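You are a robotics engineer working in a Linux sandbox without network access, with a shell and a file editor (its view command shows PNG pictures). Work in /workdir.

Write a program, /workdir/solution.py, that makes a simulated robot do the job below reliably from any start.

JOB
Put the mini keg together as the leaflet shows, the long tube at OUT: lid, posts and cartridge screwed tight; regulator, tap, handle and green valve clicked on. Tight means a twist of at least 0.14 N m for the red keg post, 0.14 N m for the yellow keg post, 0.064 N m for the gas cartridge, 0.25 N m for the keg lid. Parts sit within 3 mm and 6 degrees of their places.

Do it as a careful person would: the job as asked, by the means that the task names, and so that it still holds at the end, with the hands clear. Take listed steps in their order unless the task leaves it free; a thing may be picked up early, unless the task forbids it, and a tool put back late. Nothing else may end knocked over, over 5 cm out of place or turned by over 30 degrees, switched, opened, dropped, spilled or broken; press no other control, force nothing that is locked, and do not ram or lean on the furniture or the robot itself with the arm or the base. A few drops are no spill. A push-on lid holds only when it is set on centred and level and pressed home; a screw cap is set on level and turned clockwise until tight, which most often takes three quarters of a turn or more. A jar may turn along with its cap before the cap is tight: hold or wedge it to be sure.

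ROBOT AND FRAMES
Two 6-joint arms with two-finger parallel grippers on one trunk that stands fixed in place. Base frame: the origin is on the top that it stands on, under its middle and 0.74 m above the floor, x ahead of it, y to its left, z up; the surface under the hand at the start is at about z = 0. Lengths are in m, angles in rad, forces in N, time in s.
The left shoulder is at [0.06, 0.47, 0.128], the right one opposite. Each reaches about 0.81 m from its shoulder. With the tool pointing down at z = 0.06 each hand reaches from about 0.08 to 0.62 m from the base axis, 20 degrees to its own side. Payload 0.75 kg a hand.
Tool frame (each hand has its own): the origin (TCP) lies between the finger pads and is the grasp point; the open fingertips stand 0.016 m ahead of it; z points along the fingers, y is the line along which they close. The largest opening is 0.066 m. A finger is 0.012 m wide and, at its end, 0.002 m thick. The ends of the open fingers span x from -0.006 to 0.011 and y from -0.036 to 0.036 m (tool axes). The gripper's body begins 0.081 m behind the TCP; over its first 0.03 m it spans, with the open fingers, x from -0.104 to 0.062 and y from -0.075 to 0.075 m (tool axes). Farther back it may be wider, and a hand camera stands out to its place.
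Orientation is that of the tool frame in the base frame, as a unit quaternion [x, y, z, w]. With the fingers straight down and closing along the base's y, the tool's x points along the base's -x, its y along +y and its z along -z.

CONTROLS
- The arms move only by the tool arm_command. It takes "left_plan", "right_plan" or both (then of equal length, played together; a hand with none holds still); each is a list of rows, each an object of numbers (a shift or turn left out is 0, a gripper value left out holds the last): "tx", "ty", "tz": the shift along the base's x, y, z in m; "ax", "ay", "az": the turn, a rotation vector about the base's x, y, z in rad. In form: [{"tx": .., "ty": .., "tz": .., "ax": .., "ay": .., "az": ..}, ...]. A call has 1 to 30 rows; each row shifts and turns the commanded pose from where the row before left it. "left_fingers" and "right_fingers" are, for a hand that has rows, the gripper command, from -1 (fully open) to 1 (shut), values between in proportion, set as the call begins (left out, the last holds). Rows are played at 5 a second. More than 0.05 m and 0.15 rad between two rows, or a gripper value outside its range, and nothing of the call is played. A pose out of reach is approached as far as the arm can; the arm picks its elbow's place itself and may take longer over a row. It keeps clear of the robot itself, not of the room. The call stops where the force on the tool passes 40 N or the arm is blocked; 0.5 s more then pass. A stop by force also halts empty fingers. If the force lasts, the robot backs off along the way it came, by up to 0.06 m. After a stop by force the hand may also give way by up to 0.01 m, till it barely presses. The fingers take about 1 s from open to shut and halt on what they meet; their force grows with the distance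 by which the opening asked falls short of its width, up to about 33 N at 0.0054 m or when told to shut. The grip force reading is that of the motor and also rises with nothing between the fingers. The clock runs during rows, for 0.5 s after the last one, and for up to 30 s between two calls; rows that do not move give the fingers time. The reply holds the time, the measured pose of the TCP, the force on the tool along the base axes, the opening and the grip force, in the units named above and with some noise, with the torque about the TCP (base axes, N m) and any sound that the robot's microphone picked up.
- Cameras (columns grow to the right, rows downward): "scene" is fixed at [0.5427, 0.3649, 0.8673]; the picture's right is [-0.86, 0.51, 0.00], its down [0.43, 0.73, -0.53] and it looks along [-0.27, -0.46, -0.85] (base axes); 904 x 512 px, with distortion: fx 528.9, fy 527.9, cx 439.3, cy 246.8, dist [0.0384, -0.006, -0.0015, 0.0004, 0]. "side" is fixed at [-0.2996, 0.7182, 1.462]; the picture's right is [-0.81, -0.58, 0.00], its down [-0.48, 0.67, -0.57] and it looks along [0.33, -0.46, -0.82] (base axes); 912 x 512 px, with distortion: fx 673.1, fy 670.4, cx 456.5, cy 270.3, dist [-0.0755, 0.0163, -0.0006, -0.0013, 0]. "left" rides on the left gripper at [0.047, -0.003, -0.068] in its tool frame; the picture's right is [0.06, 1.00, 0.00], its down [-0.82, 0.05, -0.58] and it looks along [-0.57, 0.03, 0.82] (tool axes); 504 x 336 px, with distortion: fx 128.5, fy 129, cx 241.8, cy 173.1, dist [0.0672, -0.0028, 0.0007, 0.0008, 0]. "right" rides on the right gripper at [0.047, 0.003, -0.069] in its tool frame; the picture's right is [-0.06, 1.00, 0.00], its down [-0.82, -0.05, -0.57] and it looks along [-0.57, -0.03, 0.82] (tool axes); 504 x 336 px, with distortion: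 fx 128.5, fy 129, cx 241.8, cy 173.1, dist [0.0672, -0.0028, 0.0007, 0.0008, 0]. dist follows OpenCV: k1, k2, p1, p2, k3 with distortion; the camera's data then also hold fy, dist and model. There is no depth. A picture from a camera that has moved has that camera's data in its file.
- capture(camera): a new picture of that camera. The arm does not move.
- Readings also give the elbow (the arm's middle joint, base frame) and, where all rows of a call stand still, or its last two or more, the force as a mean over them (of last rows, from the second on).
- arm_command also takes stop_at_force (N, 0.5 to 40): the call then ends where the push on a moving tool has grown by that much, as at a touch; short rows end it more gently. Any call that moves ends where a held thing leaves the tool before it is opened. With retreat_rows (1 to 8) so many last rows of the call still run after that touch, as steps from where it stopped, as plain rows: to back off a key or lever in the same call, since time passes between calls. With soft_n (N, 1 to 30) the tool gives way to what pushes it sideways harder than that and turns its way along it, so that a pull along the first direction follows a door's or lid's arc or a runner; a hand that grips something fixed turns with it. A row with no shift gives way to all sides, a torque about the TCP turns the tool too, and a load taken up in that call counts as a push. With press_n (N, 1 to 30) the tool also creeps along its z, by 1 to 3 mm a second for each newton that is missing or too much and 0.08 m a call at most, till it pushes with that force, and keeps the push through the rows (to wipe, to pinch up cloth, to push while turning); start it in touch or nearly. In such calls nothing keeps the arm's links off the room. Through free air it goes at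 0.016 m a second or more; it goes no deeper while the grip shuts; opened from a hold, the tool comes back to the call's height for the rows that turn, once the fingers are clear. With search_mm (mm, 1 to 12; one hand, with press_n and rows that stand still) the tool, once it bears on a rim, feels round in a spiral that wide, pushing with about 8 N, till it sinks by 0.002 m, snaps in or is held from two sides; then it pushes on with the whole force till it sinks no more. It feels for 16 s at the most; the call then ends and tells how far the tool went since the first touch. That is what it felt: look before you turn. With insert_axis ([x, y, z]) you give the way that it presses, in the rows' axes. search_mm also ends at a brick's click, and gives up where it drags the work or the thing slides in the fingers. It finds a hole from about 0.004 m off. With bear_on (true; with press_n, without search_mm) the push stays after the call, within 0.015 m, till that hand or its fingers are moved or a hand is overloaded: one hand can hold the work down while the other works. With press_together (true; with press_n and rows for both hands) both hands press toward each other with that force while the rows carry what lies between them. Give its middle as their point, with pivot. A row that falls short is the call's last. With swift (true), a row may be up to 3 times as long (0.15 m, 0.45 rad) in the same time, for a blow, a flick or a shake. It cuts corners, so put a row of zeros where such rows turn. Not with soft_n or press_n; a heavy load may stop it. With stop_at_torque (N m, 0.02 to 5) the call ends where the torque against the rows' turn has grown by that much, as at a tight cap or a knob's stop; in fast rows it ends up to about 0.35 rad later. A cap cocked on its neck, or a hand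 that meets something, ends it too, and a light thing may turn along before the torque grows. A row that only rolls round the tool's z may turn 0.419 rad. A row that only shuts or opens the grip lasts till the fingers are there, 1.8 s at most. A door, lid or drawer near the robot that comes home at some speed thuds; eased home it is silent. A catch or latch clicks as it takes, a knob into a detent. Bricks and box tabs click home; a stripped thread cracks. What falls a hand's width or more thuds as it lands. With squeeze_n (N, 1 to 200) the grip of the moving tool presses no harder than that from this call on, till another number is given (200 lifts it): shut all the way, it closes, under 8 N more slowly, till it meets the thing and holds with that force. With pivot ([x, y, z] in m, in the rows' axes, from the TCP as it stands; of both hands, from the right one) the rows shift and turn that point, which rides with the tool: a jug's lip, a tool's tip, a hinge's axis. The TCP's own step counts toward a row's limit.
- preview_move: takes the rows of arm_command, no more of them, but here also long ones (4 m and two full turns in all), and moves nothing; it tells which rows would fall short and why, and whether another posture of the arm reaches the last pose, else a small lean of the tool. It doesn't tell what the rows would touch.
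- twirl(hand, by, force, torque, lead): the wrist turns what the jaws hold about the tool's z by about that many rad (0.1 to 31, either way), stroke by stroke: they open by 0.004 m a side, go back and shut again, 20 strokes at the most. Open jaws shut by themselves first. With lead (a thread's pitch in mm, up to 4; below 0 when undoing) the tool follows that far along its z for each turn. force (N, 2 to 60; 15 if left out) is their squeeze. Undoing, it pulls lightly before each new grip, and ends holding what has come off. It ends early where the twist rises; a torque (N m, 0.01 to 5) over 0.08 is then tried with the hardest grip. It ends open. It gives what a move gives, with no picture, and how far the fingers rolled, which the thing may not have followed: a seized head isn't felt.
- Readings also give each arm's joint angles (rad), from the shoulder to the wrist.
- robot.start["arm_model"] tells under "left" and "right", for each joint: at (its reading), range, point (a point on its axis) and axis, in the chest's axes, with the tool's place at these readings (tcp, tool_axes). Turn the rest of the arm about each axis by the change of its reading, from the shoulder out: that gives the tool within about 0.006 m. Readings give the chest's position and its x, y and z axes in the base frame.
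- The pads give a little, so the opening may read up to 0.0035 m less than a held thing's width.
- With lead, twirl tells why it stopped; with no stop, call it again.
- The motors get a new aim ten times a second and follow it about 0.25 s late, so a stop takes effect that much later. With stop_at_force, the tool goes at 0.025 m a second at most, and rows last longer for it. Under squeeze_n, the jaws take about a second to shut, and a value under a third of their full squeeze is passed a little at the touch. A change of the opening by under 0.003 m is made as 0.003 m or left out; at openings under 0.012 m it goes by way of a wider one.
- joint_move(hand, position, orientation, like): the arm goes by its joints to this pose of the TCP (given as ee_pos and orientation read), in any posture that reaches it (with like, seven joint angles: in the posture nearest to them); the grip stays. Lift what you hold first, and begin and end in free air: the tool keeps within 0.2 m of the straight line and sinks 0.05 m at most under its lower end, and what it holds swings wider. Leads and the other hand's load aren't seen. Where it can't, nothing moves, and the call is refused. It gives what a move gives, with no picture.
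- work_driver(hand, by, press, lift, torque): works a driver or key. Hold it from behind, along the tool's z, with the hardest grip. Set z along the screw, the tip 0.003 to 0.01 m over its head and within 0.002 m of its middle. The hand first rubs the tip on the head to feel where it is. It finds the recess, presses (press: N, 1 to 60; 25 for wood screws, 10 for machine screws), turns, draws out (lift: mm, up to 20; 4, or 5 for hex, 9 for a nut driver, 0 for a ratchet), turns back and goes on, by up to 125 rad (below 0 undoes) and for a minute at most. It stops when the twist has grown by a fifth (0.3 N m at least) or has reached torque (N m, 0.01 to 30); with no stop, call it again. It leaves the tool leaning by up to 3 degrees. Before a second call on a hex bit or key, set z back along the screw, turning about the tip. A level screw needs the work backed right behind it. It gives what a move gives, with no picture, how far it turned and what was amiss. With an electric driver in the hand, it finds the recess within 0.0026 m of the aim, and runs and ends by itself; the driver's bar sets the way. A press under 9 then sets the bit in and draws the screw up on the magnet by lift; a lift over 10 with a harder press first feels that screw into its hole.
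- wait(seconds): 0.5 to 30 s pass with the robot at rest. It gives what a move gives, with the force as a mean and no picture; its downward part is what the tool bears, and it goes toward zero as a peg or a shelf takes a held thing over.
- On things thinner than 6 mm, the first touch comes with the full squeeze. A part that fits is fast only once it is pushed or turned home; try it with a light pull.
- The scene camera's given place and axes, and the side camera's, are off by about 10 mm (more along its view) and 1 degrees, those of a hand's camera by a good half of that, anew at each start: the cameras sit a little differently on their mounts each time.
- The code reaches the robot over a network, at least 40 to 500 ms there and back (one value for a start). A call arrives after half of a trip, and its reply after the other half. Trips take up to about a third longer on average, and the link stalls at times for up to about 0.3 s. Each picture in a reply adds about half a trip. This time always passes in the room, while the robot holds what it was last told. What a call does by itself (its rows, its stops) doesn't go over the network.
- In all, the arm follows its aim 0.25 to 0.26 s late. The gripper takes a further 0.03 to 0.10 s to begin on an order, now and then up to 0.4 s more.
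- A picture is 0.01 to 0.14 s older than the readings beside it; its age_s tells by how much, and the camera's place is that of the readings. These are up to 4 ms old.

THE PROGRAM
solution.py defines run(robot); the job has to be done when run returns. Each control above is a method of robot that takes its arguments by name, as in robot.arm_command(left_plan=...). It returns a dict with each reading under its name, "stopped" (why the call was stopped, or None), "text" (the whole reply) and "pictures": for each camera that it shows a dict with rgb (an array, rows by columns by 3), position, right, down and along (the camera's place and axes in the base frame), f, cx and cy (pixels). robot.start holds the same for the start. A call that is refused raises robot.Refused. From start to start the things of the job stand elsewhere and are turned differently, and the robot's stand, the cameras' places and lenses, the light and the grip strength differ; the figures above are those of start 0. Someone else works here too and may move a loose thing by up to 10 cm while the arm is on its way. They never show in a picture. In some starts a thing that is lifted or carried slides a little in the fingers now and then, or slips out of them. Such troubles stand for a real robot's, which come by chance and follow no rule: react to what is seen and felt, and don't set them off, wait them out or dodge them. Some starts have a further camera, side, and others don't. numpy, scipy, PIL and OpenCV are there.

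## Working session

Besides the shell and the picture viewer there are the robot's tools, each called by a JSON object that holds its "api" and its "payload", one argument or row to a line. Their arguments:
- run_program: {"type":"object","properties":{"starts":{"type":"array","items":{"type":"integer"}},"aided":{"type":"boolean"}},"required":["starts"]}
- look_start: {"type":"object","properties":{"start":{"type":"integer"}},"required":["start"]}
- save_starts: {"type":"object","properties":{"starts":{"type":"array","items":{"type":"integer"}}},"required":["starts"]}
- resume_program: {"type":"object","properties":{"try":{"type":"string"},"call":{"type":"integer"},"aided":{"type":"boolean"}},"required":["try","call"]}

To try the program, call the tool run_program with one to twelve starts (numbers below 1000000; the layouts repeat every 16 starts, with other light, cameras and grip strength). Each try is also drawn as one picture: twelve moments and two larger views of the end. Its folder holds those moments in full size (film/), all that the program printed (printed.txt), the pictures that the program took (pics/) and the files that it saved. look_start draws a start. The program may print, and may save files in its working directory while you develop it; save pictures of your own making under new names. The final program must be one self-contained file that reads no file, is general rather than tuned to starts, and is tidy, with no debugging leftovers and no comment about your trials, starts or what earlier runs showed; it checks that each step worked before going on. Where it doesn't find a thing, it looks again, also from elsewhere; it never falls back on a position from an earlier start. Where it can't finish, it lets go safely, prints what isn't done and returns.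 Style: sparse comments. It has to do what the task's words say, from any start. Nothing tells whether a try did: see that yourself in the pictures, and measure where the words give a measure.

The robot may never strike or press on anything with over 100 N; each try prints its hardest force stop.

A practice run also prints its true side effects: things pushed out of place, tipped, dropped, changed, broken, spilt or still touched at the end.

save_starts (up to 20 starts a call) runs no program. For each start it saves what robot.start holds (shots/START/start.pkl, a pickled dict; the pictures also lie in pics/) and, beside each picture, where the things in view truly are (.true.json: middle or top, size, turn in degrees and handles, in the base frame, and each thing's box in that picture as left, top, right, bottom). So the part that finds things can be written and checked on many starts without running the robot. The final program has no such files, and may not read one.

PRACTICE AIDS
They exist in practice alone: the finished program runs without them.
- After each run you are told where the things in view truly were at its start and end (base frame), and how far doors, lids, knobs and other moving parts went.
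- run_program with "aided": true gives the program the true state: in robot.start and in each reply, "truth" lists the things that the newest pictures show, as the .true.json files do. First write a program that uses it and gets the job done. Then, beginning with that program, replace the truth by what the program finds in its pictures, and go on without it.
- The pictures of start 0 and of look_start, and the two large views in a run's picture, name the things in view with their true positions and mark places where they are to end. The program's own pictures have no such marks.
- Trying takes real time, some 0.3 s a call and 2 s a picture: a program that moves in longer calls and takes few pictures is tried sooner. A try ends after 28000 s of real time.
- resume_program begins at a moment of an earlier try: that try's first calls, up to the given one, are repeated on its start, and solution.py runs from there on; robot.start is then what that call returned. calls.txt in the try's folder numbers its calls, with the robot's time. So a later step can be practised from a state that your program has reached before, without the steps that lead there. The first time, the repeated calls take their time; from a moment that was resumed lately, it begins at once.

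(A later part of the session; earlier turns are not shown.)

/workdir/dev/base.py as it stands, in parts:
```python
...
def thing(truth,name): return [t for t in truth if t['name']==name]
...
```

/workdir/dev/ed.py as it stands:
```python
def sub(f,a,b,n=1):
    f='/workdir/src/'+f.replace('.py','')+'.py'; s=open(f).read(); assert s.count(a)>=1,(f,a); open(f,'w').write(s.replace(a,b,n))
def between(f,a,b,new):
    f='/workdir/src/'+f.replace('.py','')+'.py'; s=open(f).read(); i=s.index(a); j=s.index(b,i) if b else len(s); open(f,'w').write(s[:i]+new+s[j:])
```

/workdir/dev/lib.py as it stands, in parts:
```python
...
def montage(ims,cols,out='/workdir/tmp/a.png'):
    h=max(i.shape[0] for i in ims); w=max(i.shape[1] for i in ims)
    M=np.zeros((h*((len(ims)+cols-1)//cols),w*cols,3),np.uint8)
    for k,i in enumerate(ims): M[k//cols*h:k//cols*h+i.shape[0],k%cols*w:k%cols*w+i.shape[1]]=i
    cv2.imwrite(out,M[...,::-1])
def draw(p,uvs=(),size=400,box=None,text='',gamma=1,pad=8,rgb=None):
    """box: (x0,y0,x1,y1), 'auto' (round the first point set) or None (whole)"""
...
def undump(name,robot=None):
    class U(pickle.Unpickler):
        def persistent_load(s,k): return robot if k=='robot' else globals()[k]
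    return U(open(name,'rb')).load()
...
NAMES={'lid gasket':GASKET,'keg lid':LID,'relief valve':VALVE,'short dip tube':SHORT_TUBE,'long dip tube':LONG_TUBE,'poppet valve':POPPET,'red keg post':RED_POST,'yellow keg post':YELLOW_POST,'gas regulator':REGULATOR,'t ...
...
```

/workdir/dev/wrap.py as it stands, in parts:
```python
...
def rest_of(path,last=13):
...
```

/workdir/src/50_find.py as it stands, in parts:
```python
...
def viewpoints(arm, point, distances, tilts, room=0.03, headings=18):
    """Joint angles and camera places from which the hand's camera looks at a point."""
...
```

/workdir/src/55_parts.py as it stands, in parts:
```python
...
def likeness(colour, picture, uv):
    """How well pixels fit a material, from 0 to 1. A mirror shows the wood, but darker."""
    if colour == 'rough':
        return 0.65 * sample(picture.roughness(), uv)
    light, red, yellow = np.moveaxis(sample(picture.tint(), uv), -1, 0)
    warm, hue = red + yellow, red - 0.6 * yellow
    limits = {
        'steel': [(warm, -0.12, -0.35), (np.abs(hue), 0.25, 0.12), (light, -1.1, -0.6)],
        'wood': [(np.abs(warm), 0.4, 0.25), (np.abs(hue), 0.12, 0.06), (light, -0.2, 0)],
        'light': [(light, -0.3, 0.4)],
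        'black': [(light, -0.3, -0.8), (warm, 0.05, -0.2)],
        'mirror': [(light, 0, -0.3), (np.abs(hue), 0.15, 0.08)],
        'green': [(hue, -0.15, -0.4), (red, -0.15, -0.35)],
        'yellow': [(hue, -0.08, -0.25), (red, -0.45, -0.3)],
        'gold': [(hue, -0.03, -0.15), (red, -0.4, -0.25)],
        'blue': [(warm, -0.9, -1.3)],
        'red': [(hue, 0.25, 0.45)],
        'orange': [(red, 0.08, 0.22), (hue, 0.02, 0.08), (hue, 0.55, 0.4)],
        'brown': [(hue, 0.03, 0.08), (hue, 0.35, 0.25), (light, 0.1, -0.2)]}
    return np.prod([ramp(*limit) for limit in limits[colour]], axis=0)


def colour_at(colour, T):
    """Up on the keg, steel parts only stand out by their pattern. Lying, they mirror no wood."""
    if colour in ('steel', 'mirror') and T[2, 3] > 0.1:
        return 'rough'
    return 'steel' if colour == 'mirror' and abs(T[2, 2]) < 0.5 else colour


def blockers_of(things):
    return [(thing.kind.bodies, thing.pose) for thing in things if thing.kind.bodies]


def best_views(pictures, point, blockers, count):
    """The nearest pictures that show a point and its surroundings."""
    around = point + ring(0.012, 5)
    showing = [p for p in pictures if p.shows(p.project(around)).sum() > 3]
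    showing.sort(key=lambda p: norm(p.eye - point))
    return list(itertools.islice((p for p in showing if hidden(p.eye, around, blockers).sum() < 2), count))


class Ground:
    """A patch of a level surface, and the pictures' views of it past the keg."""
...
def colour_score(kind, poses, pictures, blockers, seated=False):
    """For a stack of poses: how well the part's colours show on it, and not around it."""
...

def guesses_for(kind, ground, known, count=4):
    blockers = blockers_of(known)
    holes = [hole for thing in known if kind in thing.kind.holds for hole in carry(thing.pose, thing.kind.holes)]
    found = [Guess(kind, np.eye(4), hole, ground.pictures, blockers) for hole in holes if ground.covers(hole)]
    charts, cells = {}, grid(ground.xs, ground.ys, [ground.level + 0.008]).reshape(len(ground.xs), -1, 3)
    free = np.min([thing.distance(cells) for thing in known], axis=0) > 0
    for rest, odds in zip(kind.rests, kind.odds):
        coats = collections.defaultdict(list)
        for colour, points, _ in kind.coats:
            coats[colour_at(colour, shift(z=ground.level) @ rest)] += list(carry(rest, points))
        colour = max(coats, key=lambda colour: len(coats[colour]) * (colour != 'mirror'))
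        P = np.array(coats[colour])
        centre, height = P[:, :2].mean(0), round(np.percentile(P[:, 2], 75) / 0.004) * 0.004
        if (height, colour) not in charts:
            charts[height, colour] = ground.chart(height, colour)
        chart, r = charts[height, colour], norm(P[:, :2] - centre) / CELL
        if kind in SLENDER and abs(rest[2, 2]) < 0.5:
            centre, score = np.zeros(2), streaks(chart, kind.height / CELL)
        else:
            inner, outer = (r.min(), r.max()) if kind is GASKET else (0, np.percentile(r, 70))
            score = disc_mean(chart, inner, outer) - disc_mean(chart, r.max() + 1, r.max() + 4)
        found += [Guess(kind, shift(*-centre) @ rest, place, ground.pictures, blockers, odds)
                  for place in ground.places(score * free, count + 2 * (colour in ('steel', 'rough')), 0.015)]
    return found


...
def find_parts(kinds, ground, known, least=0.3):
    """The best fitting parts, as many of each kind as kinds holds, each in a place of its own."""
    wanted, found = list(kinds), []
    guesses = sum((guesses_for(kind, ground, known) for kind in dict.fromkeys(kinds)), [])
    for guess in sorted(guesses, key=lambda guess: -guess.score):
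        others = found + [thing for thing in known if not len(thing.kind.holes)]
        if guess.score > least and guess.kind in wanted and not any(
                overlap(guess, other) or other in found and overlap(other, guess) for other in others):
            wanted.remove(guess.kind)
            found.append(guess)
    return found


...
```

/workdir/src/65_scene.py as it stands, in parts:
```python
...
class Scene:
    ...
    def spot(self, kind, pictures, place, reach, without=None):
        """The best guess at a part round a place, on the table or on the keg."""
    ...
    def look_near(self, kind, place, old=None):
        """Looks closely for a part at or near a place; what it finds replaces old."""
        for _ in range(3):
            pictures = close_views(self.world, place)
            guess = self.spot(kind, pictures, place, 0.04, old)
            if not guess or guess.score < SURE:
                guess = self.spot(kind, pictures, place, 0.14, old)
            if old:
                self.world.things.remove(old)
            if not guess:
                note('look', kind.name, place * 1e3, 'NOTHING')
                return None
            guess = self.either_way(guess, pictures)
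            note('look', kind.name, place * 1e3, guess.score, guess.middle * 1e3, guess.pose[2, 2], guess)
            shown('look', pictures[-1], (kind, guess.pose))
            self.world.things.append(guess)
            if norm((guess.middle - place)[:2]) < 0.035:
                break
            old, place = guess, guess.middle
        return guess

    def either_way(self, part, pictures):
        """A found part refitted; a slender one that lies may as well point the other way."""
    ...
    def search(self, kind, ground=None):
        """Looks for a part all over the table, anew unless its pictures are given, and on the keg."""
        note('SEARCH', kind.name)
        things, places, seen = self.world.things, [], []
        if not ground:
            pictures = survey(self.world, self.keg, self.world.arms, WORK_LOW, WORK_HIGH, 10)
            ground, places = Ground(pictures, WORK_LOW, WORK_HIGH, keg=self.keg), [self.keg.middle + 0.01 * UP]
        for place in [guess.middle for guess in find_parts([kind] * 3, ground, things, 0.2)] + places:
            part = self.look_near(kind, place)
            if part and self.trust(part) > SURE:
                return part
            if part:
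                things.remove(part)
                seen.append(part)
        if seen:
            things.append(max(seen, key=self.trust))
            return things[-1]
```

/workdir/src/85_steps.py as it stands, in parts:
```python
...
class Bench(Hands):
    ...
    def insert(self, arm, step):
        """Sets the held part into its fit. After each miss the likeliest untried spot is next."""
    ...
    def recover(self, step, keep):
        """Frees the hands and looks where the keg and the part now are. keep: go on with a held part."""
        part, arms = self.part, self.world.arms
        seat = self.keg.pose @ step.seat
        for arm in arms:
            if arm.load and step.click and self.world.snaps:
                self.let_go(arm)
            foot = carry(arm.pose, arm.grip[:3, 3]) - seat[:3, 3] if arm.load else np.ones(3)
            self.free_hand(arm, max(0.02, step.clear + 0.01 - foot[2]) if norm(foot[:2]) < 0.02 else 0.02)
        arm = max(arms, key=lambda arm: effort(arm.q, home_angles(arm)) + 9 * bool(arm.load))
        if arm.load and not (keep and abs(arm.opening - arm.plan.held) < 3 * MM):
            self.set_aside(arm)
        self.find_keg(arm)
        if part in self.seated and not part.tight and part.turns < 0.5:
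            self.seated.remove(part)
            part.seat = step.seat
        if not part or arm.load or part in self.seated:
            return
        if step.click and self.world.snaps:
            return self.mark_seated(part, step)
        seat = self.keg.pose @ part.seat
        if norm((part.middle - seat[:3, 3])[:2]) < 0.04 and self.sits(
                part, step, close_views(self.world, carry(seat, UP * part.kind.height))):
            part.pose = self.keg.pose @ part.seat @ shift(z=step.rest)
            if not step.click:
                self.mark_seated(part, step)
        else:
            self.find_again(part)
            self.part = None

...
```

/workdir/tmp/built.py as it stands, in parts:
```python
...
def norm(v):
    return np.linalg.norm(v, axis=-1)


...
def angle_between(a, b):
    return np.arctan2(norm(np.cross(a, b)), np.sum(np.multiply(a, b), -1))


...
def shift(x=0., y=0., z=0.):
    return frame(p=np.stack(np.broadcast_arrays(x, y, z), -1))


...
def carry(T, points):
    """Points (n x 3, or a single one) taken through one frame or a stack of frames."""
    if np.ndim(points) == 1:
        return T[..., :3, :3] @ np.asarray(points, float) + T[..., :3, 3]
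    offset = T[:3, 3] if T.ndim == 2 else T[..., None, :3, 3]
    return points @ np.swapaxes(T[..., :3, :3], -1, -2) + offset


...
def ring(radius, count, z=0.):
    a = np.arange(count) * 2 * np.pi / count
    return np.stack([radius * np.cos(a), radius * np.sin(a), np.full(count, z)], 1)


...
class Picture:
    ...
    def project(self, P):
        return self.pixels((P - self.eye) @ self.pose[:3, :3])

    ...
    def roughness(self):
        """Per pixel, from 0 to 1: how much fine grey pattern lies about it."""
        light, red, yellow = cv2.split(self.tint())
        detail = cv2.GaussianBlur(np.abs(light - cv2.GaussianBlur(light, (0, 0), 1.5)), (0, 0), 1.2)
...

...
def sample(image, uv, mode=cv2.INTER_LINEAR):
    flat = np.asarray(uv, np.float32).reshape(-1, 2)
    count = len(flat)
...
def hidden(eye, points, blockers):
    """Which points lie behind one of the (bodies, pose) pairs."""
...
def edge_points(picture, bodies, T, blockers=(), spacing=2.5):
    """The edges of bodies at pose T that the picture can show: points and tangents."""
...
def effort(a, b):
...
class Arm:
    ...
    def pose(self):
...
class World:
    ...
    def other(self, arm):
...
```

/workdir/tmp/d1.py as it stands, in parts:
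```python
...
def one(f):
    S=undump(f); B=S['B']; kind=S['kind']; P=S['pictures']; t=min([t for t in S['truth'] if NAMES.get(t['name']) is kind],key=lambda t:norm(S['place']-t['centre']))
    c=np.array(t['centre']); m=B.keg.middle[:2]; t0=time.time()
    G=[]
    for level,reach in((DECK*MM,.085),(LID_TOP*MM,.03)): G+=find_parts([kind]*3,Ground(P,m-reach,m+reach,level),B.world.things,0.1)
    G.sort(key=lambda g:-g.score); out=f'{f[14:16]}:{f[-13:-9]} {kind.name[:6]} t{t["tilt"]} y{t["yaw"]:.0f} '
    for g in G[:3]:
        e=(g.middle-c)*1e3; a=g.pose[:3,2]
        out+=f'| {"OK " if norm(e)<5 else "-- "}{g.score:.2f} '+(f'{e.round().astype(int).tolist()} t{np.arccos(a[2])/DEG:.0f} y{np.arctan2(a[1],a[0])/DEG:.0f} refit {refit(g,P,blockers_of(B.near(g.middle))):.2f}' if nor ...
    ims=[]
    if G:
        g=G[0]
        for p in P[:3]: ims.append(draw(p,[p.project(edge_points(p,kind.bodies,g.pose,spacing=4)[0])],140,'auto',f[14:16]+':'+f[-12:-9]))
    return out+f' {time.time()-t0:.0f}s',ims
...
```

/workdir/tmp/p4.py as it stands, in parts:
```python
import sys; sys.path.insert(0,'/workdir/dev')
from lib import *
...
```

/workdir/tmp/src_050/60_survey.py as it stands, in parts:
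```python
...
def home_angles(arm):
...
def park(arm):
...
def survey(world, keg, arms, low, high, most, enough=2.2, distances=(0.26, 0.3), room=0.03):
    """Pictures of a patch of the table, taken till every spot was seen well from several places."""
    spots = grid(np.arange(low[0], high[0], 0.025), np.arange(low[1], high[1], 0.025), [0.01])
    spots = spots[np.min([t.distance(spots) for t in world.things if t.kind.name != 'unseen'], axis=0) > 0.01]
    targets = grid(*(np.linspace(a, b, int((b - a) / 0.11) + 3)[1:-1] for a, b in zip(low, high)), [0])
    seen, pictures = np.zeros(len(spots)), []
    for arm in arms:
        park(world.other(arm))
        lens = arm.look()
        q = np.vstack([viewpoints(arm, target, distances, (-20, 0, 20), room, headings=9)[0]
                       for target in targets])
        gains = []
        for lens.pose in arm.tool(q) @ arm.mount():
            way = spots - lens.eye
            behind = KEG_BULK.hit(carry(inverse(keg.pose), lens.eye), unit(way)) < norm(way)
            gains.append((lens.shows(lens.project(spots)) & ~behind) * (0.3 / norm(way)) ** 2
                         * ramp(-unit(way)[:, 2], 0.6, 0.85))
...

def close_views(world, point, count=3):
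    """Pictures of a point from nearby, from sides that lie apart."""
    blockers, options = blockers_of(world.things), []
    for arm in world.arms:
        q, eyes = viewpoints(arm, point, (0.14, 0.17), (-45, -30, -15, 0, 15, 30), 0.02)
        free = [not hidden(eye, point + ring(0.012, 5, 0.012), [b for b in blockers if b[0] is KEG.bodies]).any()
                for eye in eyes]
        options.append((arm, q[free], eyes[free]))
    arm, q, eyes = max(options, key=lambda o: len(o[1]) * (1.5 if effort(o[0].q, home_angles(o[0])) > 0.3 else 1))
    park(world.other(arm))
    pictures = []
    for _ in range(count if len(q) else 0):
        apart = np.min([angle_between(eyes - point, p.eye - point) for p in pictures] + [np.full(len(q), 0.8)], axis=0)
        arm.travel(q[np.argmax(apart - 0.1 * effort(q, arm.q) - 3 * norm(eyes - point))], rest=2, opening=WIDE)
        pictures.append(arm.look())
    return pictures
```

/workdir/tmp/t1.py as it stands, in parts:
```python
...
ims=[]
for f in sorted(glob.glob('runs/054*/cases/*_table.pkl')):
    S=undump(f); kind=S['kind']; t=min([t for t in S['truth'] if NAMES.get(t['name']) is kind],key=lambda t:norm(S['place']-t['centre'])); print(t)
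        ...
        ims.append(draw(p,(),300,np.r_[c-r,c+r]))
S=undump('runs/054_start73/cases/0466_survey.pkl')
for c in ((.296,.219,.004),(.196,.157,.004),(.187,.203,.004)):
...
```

```bash
cd /workdir && cat > tmp/e.py <<'EOF'
import sys; sys.path.insert(0,'/workdir/dev')
from ed import *
f='55_parts.py'
between(f,'        coats = collections.defaultdict(list)','        centre, height','''        coats = [(colour_at(colour, shift(z=ground.level) @ rest), points) for colour, points, _ in kind.coats]
        colour, points = max((coat for coat in coats if coat[0] != 'mirror'), key=lambda coat: len(coat[1]))
        P = carry(rest, np.vstack([points for _, points in coats]) if colour == 'rough' else points)
''')
EOF
python tmp/e.py; cat > tmp/t2.py <<'EOF'
import sys; sys.path.insert(0,'/workdir/dev')
from lib import *
import lib; lib.note=lambda *a:None
ims=[]
for f in sorted(glob.glob('runs/054*/cases/*_table.pkl')):
    S=undump(f); kind=S['kind']; B=S['B']; P=S['pictures']; t=min([t for t in S['truth'] if NAMES.get(t['name']) is kind],key=lambda t:norm(S['place']-t['centre'])); c=np.array(t['centre'])
    for reach in (.04,.14):
        g=B.spot(kind,P,S['place'],reach)
        if not g: print(kind.name,reach,None); continue
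        s=g.score; g=B.either_way(g,P); a=g.pose[:3,2]
        print(kind.name,reach,f'{s:.2f} -> {g.score:.2f} edges {g.edges:.2f}',((g.middle-c)*1e3).round(1),f'yaw {np.arctan2(a[1],a[0])/DEG:.0f} true {t["yaw"]}', 'col',colour_score(kind,g.pose[None],P,[]))
    if g:
        for p in P: ims.append(draw(p,[p.project(edge_points(p,kind.bodies,g.pose,spacing=3)[0])],300,'auto'))
S=undump('runs/054_start73/cases/0466_survey.pkl'); B=S['B']; G=Ground(S['pictures'],WORK_LOW,WORK_HIGH,keg=B.keg)
for kind,c in ((SHORT_TUBE,(.296,.219,.005)),(LONG_TUBE,(.196,.157,.005)),(POPPET,(.187,.203,.005))):
    gs=sorted(guesses_for(kind,G,B.world.things),key=lambda g:-g.score)
    print(kind.name,[(round(g.score,2),int(norm(g.middle-c)*1e3),int(abs(g.pose[2,2])>.5)) for g in gs[:8]])
    g=min(gs,key=lambda g:norm(g.middle-c)); V=best_views(S['pictures'],np.array(c),blockers_of([B.keg]),4); print('  nearest',g.score,(g.middle-c)*1e3,'col',[colour_score(kind,g.pose[None],[p],[]).round(2)[0] for p in V],[p.arm.side[0] for p in V])
    for p in V[:3]: ims.append(draw(p,[p.project(edge_points(p,kind.bodies,g.pose,spacing=3)[0])],300,'auto'))
montage(ims,6)
EOF
python tmp/t2.py 2>&1 | cut -c1-220
```

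```text
short tube 0.04 0.31 -> 0.40 edges 0.43 [-2.7  4.2  1.3] yaw 43 true -43.0 col [0.3805]
short tube 0.14 0.31 -> 0.40 edges 0.43 [-2.7  4.2  1.3] yaw 43 true -43.0 col [0.3805]
long tube 0.04 0.33 -> 0.44 edges 0.55 [-2.8  3.6 -3.9] yaw 157 true 65.0 col [0.3442]
long tube 0.14 0.36 -> 0.44 edges 0.55 [-2.8  3.6 -3.9] yaw 157 true 65.0 col [0.3445]
poppet 0.04 0.37 -> 0.47 edges 0.41 [-2.6  2.2  1.4] yaw -129 true 138.0 col [0.5281]
poppet 0.14 0.37 -> 0.47 edges 0.41 [-2.6  2.2  1.4] yaw -129 true 138.0 col [0.5281]
short tube [(np.float64(0.34), 143, 0), (np.float64(0.3), 92, 1), (np.float64(0.29), 238, 1), (np.float64(0.29), 6, 0), (np.float64(0.28), 228, 0), (np.float64(0.28), 127, 0), (np.float64(0.28), 117, 1), (np.float64(0.27
  nearest 0.29113626949243576 [-3.5127  3.9766  3.1314] col [np.float64(0.58), np.float64(0.29), np.float64(0.33), np.float64(0.06)] ['l', 'l', 'l', 'l']
long tube [(np.float64(0.48), 5, 0), (np.float64(0.43), 16, 0), (np.float64(0.39), 11, 0), (np.float64(0.37), 30, 0), (np.float64(0.29), 38, 0), (np.float64(0.27), 187, 1), (np.float64(0.23), 53, 0), (np.float64(0.19), 2
  nearest 0.47593087836993164 [-4.0811  4.1509  1.1624] col [np.float64(0.7), np.float64(0.73), np.float64(0.67), np.float64(0.83)] ['l', 'l', 'l', 'r']
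poppet [(np.float64(0.46), 332, 1), (np.float64(0.38), 352, 1), (np.float64(0.38), 196, 1), (np.float64(0.36), 348, 0), (np.float64(0.32), 39, 0), (np.float64(0.28), 113, 0), (np.float64(0.26), 713, 0), (np.float64(0.25)
  nearest 0.2544704205837149 [ -5.7635 -37.002    0.0235] col [np.float64(0.62), np.float64(0.65), np.float64(0.63), np.float64(0.59)] ['l', 'l', 'l', 'r']
```

View /workdir/tmp/a.png

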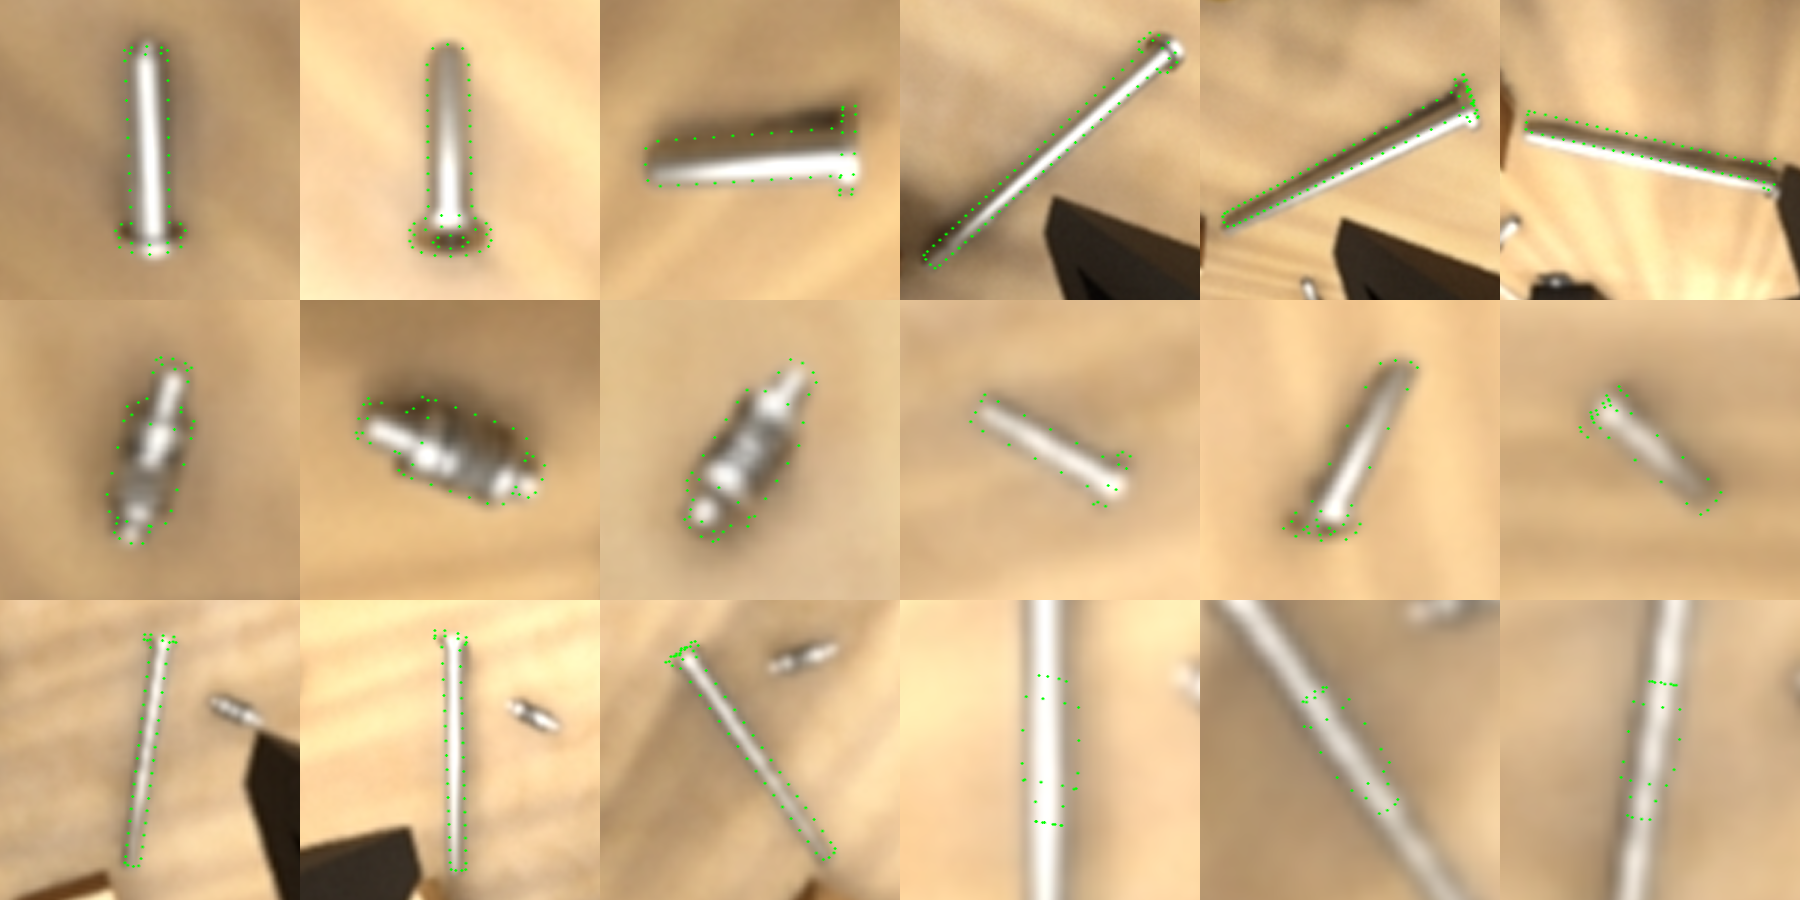

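```bash
cd /workdir && cat > tmp/e.py <<'EOF'
import sys; sys.path.insert(0,'/workdir/dev')
from ed import *
f='55_parts.py'
sub(f,'''        return 0.65 * sample(picture.roughness(), uv)
''','''        return 0.65 * sample(picture.roughness(), uv)
    if colour == 'glint':
        return 1.4 * likeness('steel', picture, uv)
''')
between(f,'def colour_at(','def blockers_of','''def colour_at(colour, T):
    """Up on the keg, steel parts only stand out by their pattern. Lying, a mirror has a bright back."""
    if colour in ('steel', 'mirror') and T[2, 3] > 0.1:
        return 'rough'
    return 'glint' if colour == 'mirror' and abs(T[2, 2]) < 0.5 else colour


''')
sub(f,"def guesses_for(kind, ground, known, count=4):","def guesses_for(kind, ground, known, count):")
sub(f,"(colour in ('steel', 'rough'))","(colour in ('steel', 'rough', 'glint'))")
sub(f,"guesses_for(kind, ground, known) for kind in dict.fromkeys(kinds)","guesses_for(kind, ground, known, 3 + kinds.count(kind)) for kind in dict.fromkeys(kinds)")
f='60_survey.py'
sub(f,'''    """Pictures of a point from nearby, from sides that lie apart."""
    blockers, options = blockers_of(world.things), []
    for arm in world.arms:
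        q, eyes = viewpoints(arm, point, (0.14, 0.17), (-45, -30, -15, 0, 15, 30), 0.02)
        free = [not hidden(eye, point + ring(0.012, 5, 0.012), [b for b in blockers if b[0] is KEG.bodies]).any()
                for eye in eyes]
        options.append((arm, q[free], eyes[free]))
''','''    """Pictures of a point from nearby, from sides that lie apart; on the keg, from steeply above."""
    keg, options = blockers_of(thing for thing in world.things if thing.kind is KEG), []
    for arm in world.arms:
        q, eyes = viewpoints(arm, point, (0.14, 0.17), (-45, -30, -15, 0, 15, 30), 0.02)
        free = np.array([not hidden(eye, point + ring(0.012, 5, 0.012), keg).any() for eye in eyes], bool)
        steep = free & (angle_between(eyes - point, UP) < 32 * DEG)
        free = steep if point[2] > DECK * MM and steep.sum() > 3 else free
        options.append((arm, q[free], eyes[free]))
''')
f='65_scene.py'
sub(f,"find_parts([kind] * 3, ground, things, 0.2)] + places","find_parts([kind] * 4, ground, things, 0.2)] + places")
EOF
python tmp/e.py; sed -i 's/guesses_for(kind,G,B.world.things)/guesses_for(kind,G,B.world.things,7)/; s/round(g.score,2),int/int(g.score*100),int/' tmp/t2.py; python tmp/t2.py 2>&1 | cut -c1-220; python tmp/p4.py | cut -c1-220
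```

```text
short tube 0.04 0.35 -> 0.46 edges 0.43 [-2.6  4.2  1.3] yaw 43 true -43.0 col [0.507]
short tube 0.14 0.35 -> 0.46 edges 0.43 [-2.6  4.2  1.3] yaw 43 true -43.0 col [0.507]
long tube 0.04 0.39 -> 0.52 edges 0.55 [-2.8  3.6 -3.9] yaw 157 true 65.0 col [0.4857]
long tube 0.14 0.42 -> 0.52 edges 0.55 [-2.8  3.6 -3.9] yaw 157 true 65.0 col [0.4863]
poppet 0.04 0.40 -> 0.51 edges 0.41 [-2.6  2.2  1.4] yaw -129 true 138.0 col [0.6296]
poppet 0.14 0.40 -> 0.51 edges 0.41 [-2.6  2.2  1.4] yaw -129 true 138.0 col [0.6296]
short tube [(40, 143, 0), (34, 107, 0), (34, 6, 0), (32, 127, 0), (32, 230, 0), (32, 116, 0), (30, 92, 1), (29, 238, 1)]
  nearest 0.3406856869213654 [-3.5127  3.9766  3.1314] col [np.float64(0.78), np.float64(0.4), np.float64(0.44), np.float64(0.09)] ['l', 'l', 'l', 'l']
long tube [(56, 5, 0), (51, 16, 0), (46, 11, 0), (43, 30, 0), (42, 46, 0), (34, 38, 0), (28, 325, 0), (27, 53, 0)]
  nearest 0.5646233075104989 [-4.0811  4.1509  1.1624] col [np.float64(0.98), np.float64(1.02), np.float64(0.94), np.float64(1.16)] ['l', 'l', 'l', 'r']
poppet [(46, 332, 1), (39, 348, 0), (39, 3, 0), (38, 352, 1), (37, 196, 1), (35, 204, 0), (33, 42, 0), (29, 158, 1)]
  nearest 0.3916326015460621 [-3.0534  1.1623 -0.3115] col [np.float64(0.69), np.float64(0.73), np.float64(0.72), np.float64(0.45)] ['l', 'l', 'l', 'r']
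start49 B3 gas 80 lid 84 gre 61 sho 81 lon 65 pop 70 66 red 67 yel 64 reg 57 tap 57 han 63 car 59
start50 B3 gas 76 lid 85 gre 57 sho 84 lon 80 pop 63 55 red 67 yel 66 reg 51 tap 54 han 61 car 63
start51 B3 gas 47 lid 78 gre 74 sho 71 lon 74 pop 66 55 red 60 yel 70 reg 52 tap 58 han 60 car 68
start52 B3 gas 67 lid 84 gre 68 sho 80 lon 75[6] pop 68 66 red 57 yel 61 reg 62 tap 42 han 68 car 70
start53 B3 gas 61 lid 86 gre 69 sho 77 lon 81 pop 66 56 red 68 yel 63[5] reg 54 tap 54 han 69 car 72
start55 B3 gas 70 lid 80 gre 64 sho 84 lon 82 pop 64[5] 57 red 68 yel 65 reg 55 tap 58 han 71[5] car 76
start56 B3 gas 66 lid 85 gre 70 sho 72 lon 80 pop 68 62 red 69 yel 67 reg 59 tap 58 han 63 car 82
start57 B3 gas 79 lid 86[6] gre 65 sho 59[9] lon 84[6] pop 56[8] 55[7] red 64[5] yel 63 reg 50 tap 58 han 66[7] car 78
start58 B3 gas 37 lid 81 gre 66 sho 69 lon 80 pop 65 54 red 66 yel 59 reg 54 tap 53 han 59 car 75
start59 B3 gas 84 lid 83 gre 65 sho 63 lon 67 pop 55 53 red 56 yel 68 reg 49 tap 46 han 64 car 56
_survey B3 sho 34[6] lon 56[6] pop 62 39
```

```bash
cd /workdir && cat > tmp/e.py <<'EOF'
import sys; sys.path.insert(0,'/workdir/dev')
from ed import *
f='60_survey.py'
between(f,'def close_views(','    park(world.other(arm))\n    pictures = []','''def close_views(world, point, steep=False, count=3):
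    """Pictures of a point from nearby, from sides that lie apart."""
    keg, options = blockers_of(thing for thing in world.things if thing.kind is KEG), []
    for arm in world.arms:
        q, eyes = viewpoints(arm, point, (0.14, 0.17), (-45, -30, -15, 0, 15, 30), 0.02)
        free = np.array([not hidden(eye, point + ring(0.012, 5, 0.012), keg).any() for eye in eyes], bool)
        if steep:
            free &= angle_between(eyes - point, UP) < 32 * DEG
        options.append((arm, q[free], eyes[free]))
    arm, q, eyes = max(options, key=lambda o: len(o[1]) * (1.5 if effort(o[0].q, home_angles(o[0])) > 0.3 else 1))
    if steep and len(q) < count:
        return close_views(world, point)
''')
sub('65_scene.py',"pictures = close_views(self.world, place)","pictures = close_views(self.world, place, place[2] > DECK * MM)")
sub('85_steps.py',"close_views(self.world, carry(seat, UP * part.kind.height))","close_views(self.world, carry(seat, UP * part.kind.height), part.kind in TUBES)")
EOF
python tmp/e.py; sed -i 's/refit {refit(g,P,blockers_of(B.near(g.middle))):.2f}/refit {B.either_way(g,P).score:.2f}/' tmp/d1.py; python tmp/d1.py 2>&1 | cut -c1-200
cat > solution.py <<'EOF'
import sys; sys.path.insert(0,'/workdir/dev')
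from wrap import *
run=rest_of('054_start73/state3.pkl', 7)
EOF
```

```text
76:0415 poppet t90 y-42 | OK 0.43 [1, 0, 2] t90 y-130 refit 0.57| -- 0.24 | -- 0.22  5s
76:0421 poppet t90 y-42 | OK 0.41 [1, 0, 2] t89 y-131 refit 0.53| -- 0.29 | -- 0.26  4s
76:0447 short  t86 y-154 | OK 0.39 [0, 0, 2] t85 y106 refit 0.52| -- 0.26 | -- 0.22  5s
76:0453 short  t86 y-154 | OK 0.41 [1, 0, 2] t85 y107 refit 0.53| -- 0.22 | -- 0.21  4s
77:0404 poppet t0 y7 | OK 0.53 [0, -3, 1] t0 y-160 refit 0.55| -- 0.31 | -- 0.31  5s
77:0410 poppet t0 y7 | OK 0.58 [-1, -2, 2] t0 y-109 refit 0.60| -- 0.27 | -- 0.24  4s
77:0432 short  t86 y177 | OK 0.36 [0, -2, 2] t85 y84 refit 0.48| -- 0.24 | -- 0.22  5s
77:0438 short  t86 y177 | OK 0.40 [0, -2, 1] t85 y85 refit 0.51| -- 0.23 | -- 0.21  4s
78:0409 poppet t91 y155 | -- 0.28 | -- 0.21 | -- 0.20  4s
78:0415 poppet t91 y155 | OK 0.39 [1, -1, 2] t90 y65 refit 0.50| -- 0.26 | -- 0.19  4s
78:0440 short  t0 y126 | OK 0.44 [1, -2, 2] t0 y-171 refit 0.45| -- 0.30 | -- 0.26  4s
78:0446 short  t0 y126 | OK 0.49 [1, -1, 2] t0 y107 refit 0.50| -- 0.33 | -- 0.23  4s
79:0373 poppet t90 y45 | -- 0.39 [2, -1, 8] t0 y-161 refit 0.35| -- 0.23 | -- 0.18  4s
79:0379 poppet t90 y45 | OK 0.40 [0, 0, 2] t90 y137 refit 0.51| -- 0.23 | -- 0.22  4s
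79:0404 short  t86 y28 | OK 0.40 [0, 1, 2] t85 y119 refit 0.51| -- 0.26 | -- 0.20  5s
79:0410 short  t86 y28 | OK 0.42 [0, 0, 2] t86 y119 refit 0.53| -- 0.20 | -- 0.20  4s
79:0456 regula t0 y-94 | OK 0.34 [4, 0, 2] t1 y-60 refit 0.40| -- 0.18 | -- 0.15  11s
79:0462 regula t0 y-94 | OK 0.23 [4, 0, 1] t0 y-104 refit 0.26| -- 0.20 | -- 0.19  13s
```

{"api": "resume_program", "payload": {
  "try": "054_start73",
  "call": 466,
  "aided": true
}}

```text
start 73: the program ran to its end; ended at 1858 s after 569 calls; force stops 1, the hardest at 45 N; side effects: none; picture: runs/055_start73/film.png
truly, at the start (base frame, m): mini keg middle [0.346, -0.119, 0.063], turned -94.0 degrees; short dip tube middle [0.581, 0.184, 0.018], turned -46.0 degrees; long dip tube middle [0.407, 0.16, 0.057], turned -83.0 degrees; poppet valve middle [0.465, 0.015, 0.013], turned 80.0 degrees; poppet valve middle [0.489, 0.092, 0.013], turned 123.0 degrees; lid gasket middle [0.187, -0.392, 0.003], turned -43.0 degrees; keg lid middle [0.357, -0.401, 0.007], turned 29.0 degrees; relief valve middle [0.172, -0.233, 0.009], turned 41.0 degrees; red keg post middle [0.333, 0.022, 0.013], turned -84.0 degrees; yellow keg post middle [0.128, -0.176, 0.013], turned -39.0 degrees; gas regulator middle [0.186, -0.081, 0.014], turned -7.0 degrees; tap coupler middle [0.455, -0.466, 0.01], turned -3.0 degrees; tap handle middle [0.496, -0.144, 0.011], turned -32.0 degrees; gas cartridge middle [0.115, 0.087, 0.009], turned -164.0 degrees; pear brew jar middle [0.482, 0.532, 0.061], turned -90.0 degrees; white plug middle [0.399, 0.431, 0.006], turned -180.0 degrees
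truly, at the end (base frame, m): mini keg middle [0.321, -0.108, 0.063], turned -78.0 degrees; short dip tube middle [0.309, -0.052, 0.108], turned -66.0 degrees; long dip tube middle [0.334, -0.165, 0.073], turned 42.0 degrees; poppet valve middle [0.309, -0.052, 0.132], turned 74.0 degrees; poppet valve middle [0.334, -0.165, 0.132], turned -135.0 degrees; lid gasket middle [0.322, -0.108, 0.115], turned -121.0 degrees; keg lid middle [0.321, -0.108, 0.125], turned 84.0 degrees; relief valve middle [0.321, -0.108, 0.136], turned -32.0 degrees; red keg post middle [0.333, 0.022, 0.013], turned -84.0 degrees; yellow keg post middle [0.128, -0.176, 0.013], turned -39.0 degrees; gas regulator middle [0.186, -0.081, 0.014], turned -7.0 degrees; tap coupler middle [0.455, -0.466, 0.01], turned -3.0 degrees; tap handle middle [0.496, -0.144, 0.011], turned -32.0 degrees; gas cartridge middle [0.115, 0.087, 0.009], turned -164.0 degrees; white plug middle [0.359, 0.431, 0.006], turned -180.0 degrees; pear brew jar middle [0.482, 0.532, 0.061], turned -90.0 degrees
  [stop] 660 arm_command stopped in row 7 (left hand): the arm was blocked; the commanded pose is now the measured one
  [stop] 780 arm_command stopped in row 4 (left hand): the force on the tool passed its limit at 45 N (the readings are from after the stop); the commanded pose is now the measured one
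```

```bash
cd /workdir && grep -v " keg 0\.\| load " runs/055_start73/log.txt | cut -c1-170 | head -150
```

```text
 466 SEARCH short tube
 511 look short tube [159.8 176.0 6.3] 0.55 [294.7 222.8 5.9] 0.09 err [-1, 4, 1] tilt 85
 517 look short tube [294.7 222.8 5.9] 0.49 [209.3 154.7 7.6] 0.09 err [-87, -64, 3] tilt 85
 523 look short tube [209.3 154.7 7.6] 0.50 [295.5 223.2 4.2] 0.09 err [-1, 4, -1] tilt 85
 523 ==== short tube left cost 3.88 lean 75.00 depth 13.50 at [0.0 0.0 25.0] yaw 75.00
 525 fit 0.45 0.33 [-2.3 2.1 1.0 -0.1 0.1 -59.9]
 527 fit 0.48 0.35 [-0.6 0.1 1.2 0.0 -0.0 1.4]
 529 fit 0.46 0.36 [-0.3 -0.2 0.7 0.0 -0.0 4.5]
 533 shut 6.90 7.60 33.00
 552 touch 7.0/0.9 6.7/1.5 5.5/1.6 3.8/1.2 2.7/1.3 2.7/2.1 2.5/2.6 -2.8/-0.8 False
 555 try [0.0 0.0] from [0.1 0.0 39.0] to [0.8 0.3 24.0] mouth 34.00 [-2.3 6.3 7.5] False
 572 touch 5.3/1.2 4.6/1.5 4.6/2.0 4.4/2.3 4.4/3.2 4.2/3.3 3.0/2.7 2.6/2.7 -0.9/0.7 False
 576 try [-0.2 0.0] from [-0.3 0.0 38.3] to [0.8 0.3 22.1] mouth 34.00 [-0.2 4.6 8.8] False
 598 touch 7.7/1.4 5.2/0.7 4.4/0.8 3.0/0.3 3.0/0.9 2.9/1.9 2.9/2.5 2.9/3.4 2.8/4.3 True
 598 try [-0.5 -0.2] from [0.0 0.1 38.5] to [0.3 -0.4 33.8] mouth 34.00 [-2.0 5.5 4.5] False
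 624 touch 7.8/1.5 7.3/2.2 6.0/2.1 4.7/2.0 4.3/2.2 4.0/2.2 3.9/2.5 4.0/3.4 3.9/3.9 3.6/4.4 2.8/4.1 2.6/4.6 2.4/5.0 True
 624 try [-0.8 0.0] from [-1.3 -0.0 38.9] to [0.1 0.6 33.4] mouth 34.00 [0.9 0.3 4.3] False
 648 touch 8.4/1.3 7.4/1.2 6.0/1.2 5.0/1.0 3.9/0.7 2.3/0.8 2.2/1.5 1.1/1.3 -0.0/1.3 False
 655 try [-0.8 -0.2] from [0.2 1.1 38.4] to [0.2 0.5 18.3] mouth 34.00 [-5.4 8.2 8.0] True
 656 TROUBLE the short tube has slipped
 660 TROUBLE stopped in row 7 (left hand): the arm was blocked; the commanded pose is now the measured one
 686 touch 6.3/0.1 5.2/0.0 4.9/0.7 4.8/1.5 4.8/2.4 4.8/2.9 4.8/3.6 True
 686 try [0.0 0.0] from [0.6 0.2 39.4] to [2.1 -2.2 35.8] mouth 34.00 [0.2 1.3 4.4] False
 705 touch 7.0/0.1 6.3/1.1 5.1/1.0 4.7/2.1 1.6/0.4 0.1/0.0 -0.3/0.7 False
 713 try [0.0 0.0] from [-0.1 -0.7 40.0] to [-0.4 0.6 18.5] mouth 34.00 [-2.3 7.4 7.8] True
 714 IN seen [-0.6 0.3 19.3]
 718 TRUTH short tube [-58.2 0.1 108.0] yaw -65.00 tilt 0 keg [321.0 -108.0 63.0] -78.00 0 
 718 TROUBLE the short tube is not in its seat
 731 flange 0.87 0.27 [0.0 1.5 0.0]
 731 TRUTH short tube [-58.2 0.1 108.0] yaw -65.00 tilt 0 keg [321.0 -108.0 63.0] -78.00 0 
 731 SAVED 4 t 1317.20
 731 SEARCH long tube
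 771 look long tube [193.5 159.9 3.4] 0.53 [210.6 152.0 3.2] 0.03 err [15, -5, -2] tilt 89
 771 ==== long tube right cost 18.50 lean -90.00 depth 13.50 at [0.0 -0.0 84.0] yaw 165.00
 771 relay 10.98 6.33 left -120.00 [201.6 268.4 3.8]
 773 fit 0.55 0.37 [0.1 1.4 -0.7 0.1 0.3 -28.1]
 775 fit 0.47 0.26 [1.0 0.3 -2.9 0.0 0.1 3.1]
 777 fit 0.52 0.31 [-2.1 1.9 -5.7 0.1 0.1 19.5]
 780 TROUBLE stopped in row 4 (left hand): the force on the tool passed its limit at 45 N (the readings are from after the stop); the commanded pose is now the measured o
 793 look long tube [209.6 155.7 -6.1] 0.63 [193.6 160.1 4.9] 0.03 err [-2, 3, 0] tilt 89
 793 ==== long tube left cost 8.77 lean 52.50 depth 13.50 at [0.0 0.0 84.0] yaw 0.00
 793 relay 5.70 1.04 left -82.50 [201.7 268.3 3.8]
 796 fit 0.58 0.32 [0.8 1.6 -0.2 -0.3 -0.6 3.1]
 798 fit 0.58 0.35 [-0.8 -2.6 0.2 -0.1 -0.1 1.5]
 800 fit 0.58 0.40 [0.8 -0.4 -2.1 0.1 0.3 -0.9]
 805 shut 6.60 7.60 32.90
 812 ==== long tube right cost 4.64 lean 52.50 depth 13.50 at [0.0 0.0 84.0] yaw 210.00
 816 fit 0.70 0.59 [-1.1 -2.4 -1.2 0.2 -0.1 6.1]
 818 fit 0.79 0.64 [-0.2 -0.3 0.1 -0.0 0.0 -0.9]
 820 fit 0.85 0.68 [-0.1 0.0 0.1 -0.1 0.0 -0.6]
 824 shut 6.30 7.60 32.50
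 828 watch 5.93 [-83.3 48.1 115.1] 83.50
 835 upright 2.60
 853 touch 6.7/2.1 5.9/2.8 5.9/3.8 5.9/5.5 6.1/5.4 6.0/7.0 6.1/8.2 6.0/5.5 6.0/7.3 5.9/8.6 6.0/10.3 True
 853 try [0.0 0.0] from [0.5 0.3 108.5] to [1.5 2.9 107.0] mouth 104.00 [-1.4 -3.8 13.3] False
 869 touch 4.5/0.2 1.8/-3.2 1.7/-1.3 1.6/0.5 1.2/2.0 -0.5/0.7 False
 873 try [0.0 0.0] from [-0.3 0.2 107.9] to [-1.5 1.6 92.2] mouth 104.00 [-3.8 -1.7 7.2] False
 890 touch 6.1/0.4 5.0/0.5 3.7/1.3 2.8/3.1 0.3/0.1 -0.2/0.9 False
 895 try [0.0 0.0] from [-1.5 -1.0 109.0] to [-1.0 0.0 87.2] mouth 104.00 [-0.3 -0.9 0.9] True
 897 IN seen [-0.7 -0.2 87.0]
 898 sink 18.38 [-0.6 -0.0 -17.1] [6.2 2.5 -1.2]
 899 sink 36.77 [-0.4 0.1 -36.4] [0.7 0.5 2.2]
 900 sink 55.15 [0.1 -0.0 -56.2] [0.8 -0.3 1.6]
 905 flange 0.86 0.23 [2.1 -1.2 0.0]
 905 TRUTH long tube [58.5 0.9 73.0] yaw 43.00 tilt 0 keg [321.0 -108.0 63.0] -78.00 0 
 905 SAVED 5 t 1626.80
 905 ==== poppet left cost 0.68 lean 30.00 depth 11.00 at [0.0 0.0 17.0] yaw 75.00
 909 fit 0.65 0.53 [-0.8 0.7 -0.0 -0.3 -0.1 -0.0]
 911 fit 0.64 0.53 [0.8 -0.5 -1.2 -0.1 0.1 0.0]
 913 fit 0.65 0.56 [0.3 -0.3 -0.6 -0.1 -0.1 -0.1]
 919 shut 9.00 10.00 32.60
 930 touch 5.2/1.1 4.2/1.2 -0.1/-1.1 False
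 934 try [0.0 0.0] from [-0.2 0.2 10.7] to [0.7 -0.8 0.6] mouth 7.00 [-1.4 3.0 10.4] True
 935 SLID
 935 IN seen [-0.9 2.2 1.6]
 939 sits poppet 0.26 0.11 1 [0.2 0.0 0.2 -4.3 -0.1 -0.1]
 939 TRUTH poppet [-57.3 -0.1 132.0] yaw 74.00 tilt 0 keg [321.0 -108.0 63.0] -78.00 0 
 939 SAVED 6 t 1679.00
 939 SEARCH poppet
 983 look poppet [202.7 188.6 5.4] 0.52 [203.2 189.5 6.3] 0.00 err [-3, 3, 1] tilt 90
 983 ==== poppet right cost 8.55 lean 60.00 depth 13.50 at [0.0 0.0 17.0] yaw 210.00
 988 fit 0.53 0.52 [-0.9 -1.2 -0.6 -0.0 0.0 40.9]
 990 fit 0.57 0.53 [-0.2 0.2 -1.2 -0.0 0.0 -17.3]
 992 fit 0.58 0.53 [-0.1 0.0 -1.1 0.0 -0.0 -11.5]
 998 shut 9.00 10.00 33.00
1002 watch 5.87 [-32.8 39.1 141.1] 98.69
1022 touch 5.5/1.2 4.0/0.6 3.5/1.7 3.0/2.4 1.6/1.9 0.4/1.7 -0.9/1.0 False
1024 try [0.0 0.0] from [0.1 -0.2 11.1] to [-0.1 -0.1 2.0] mouth 7.00 [-4.9 -2.9 8.7] True
1026 IN seen [-0.9 1.1 2.8]
1031 sits poppet 0.33 0.25 2 [0.1 -0.3 -0.3 5.5 -8.0 0.2]
1031 TRUTH poppet [58.5 0.9 132.0] yaw -135.00 tilt 0 keg [321.0 -108.0 63.0] -78.00 0 
1031 SAVED 7 t 1842.90
```

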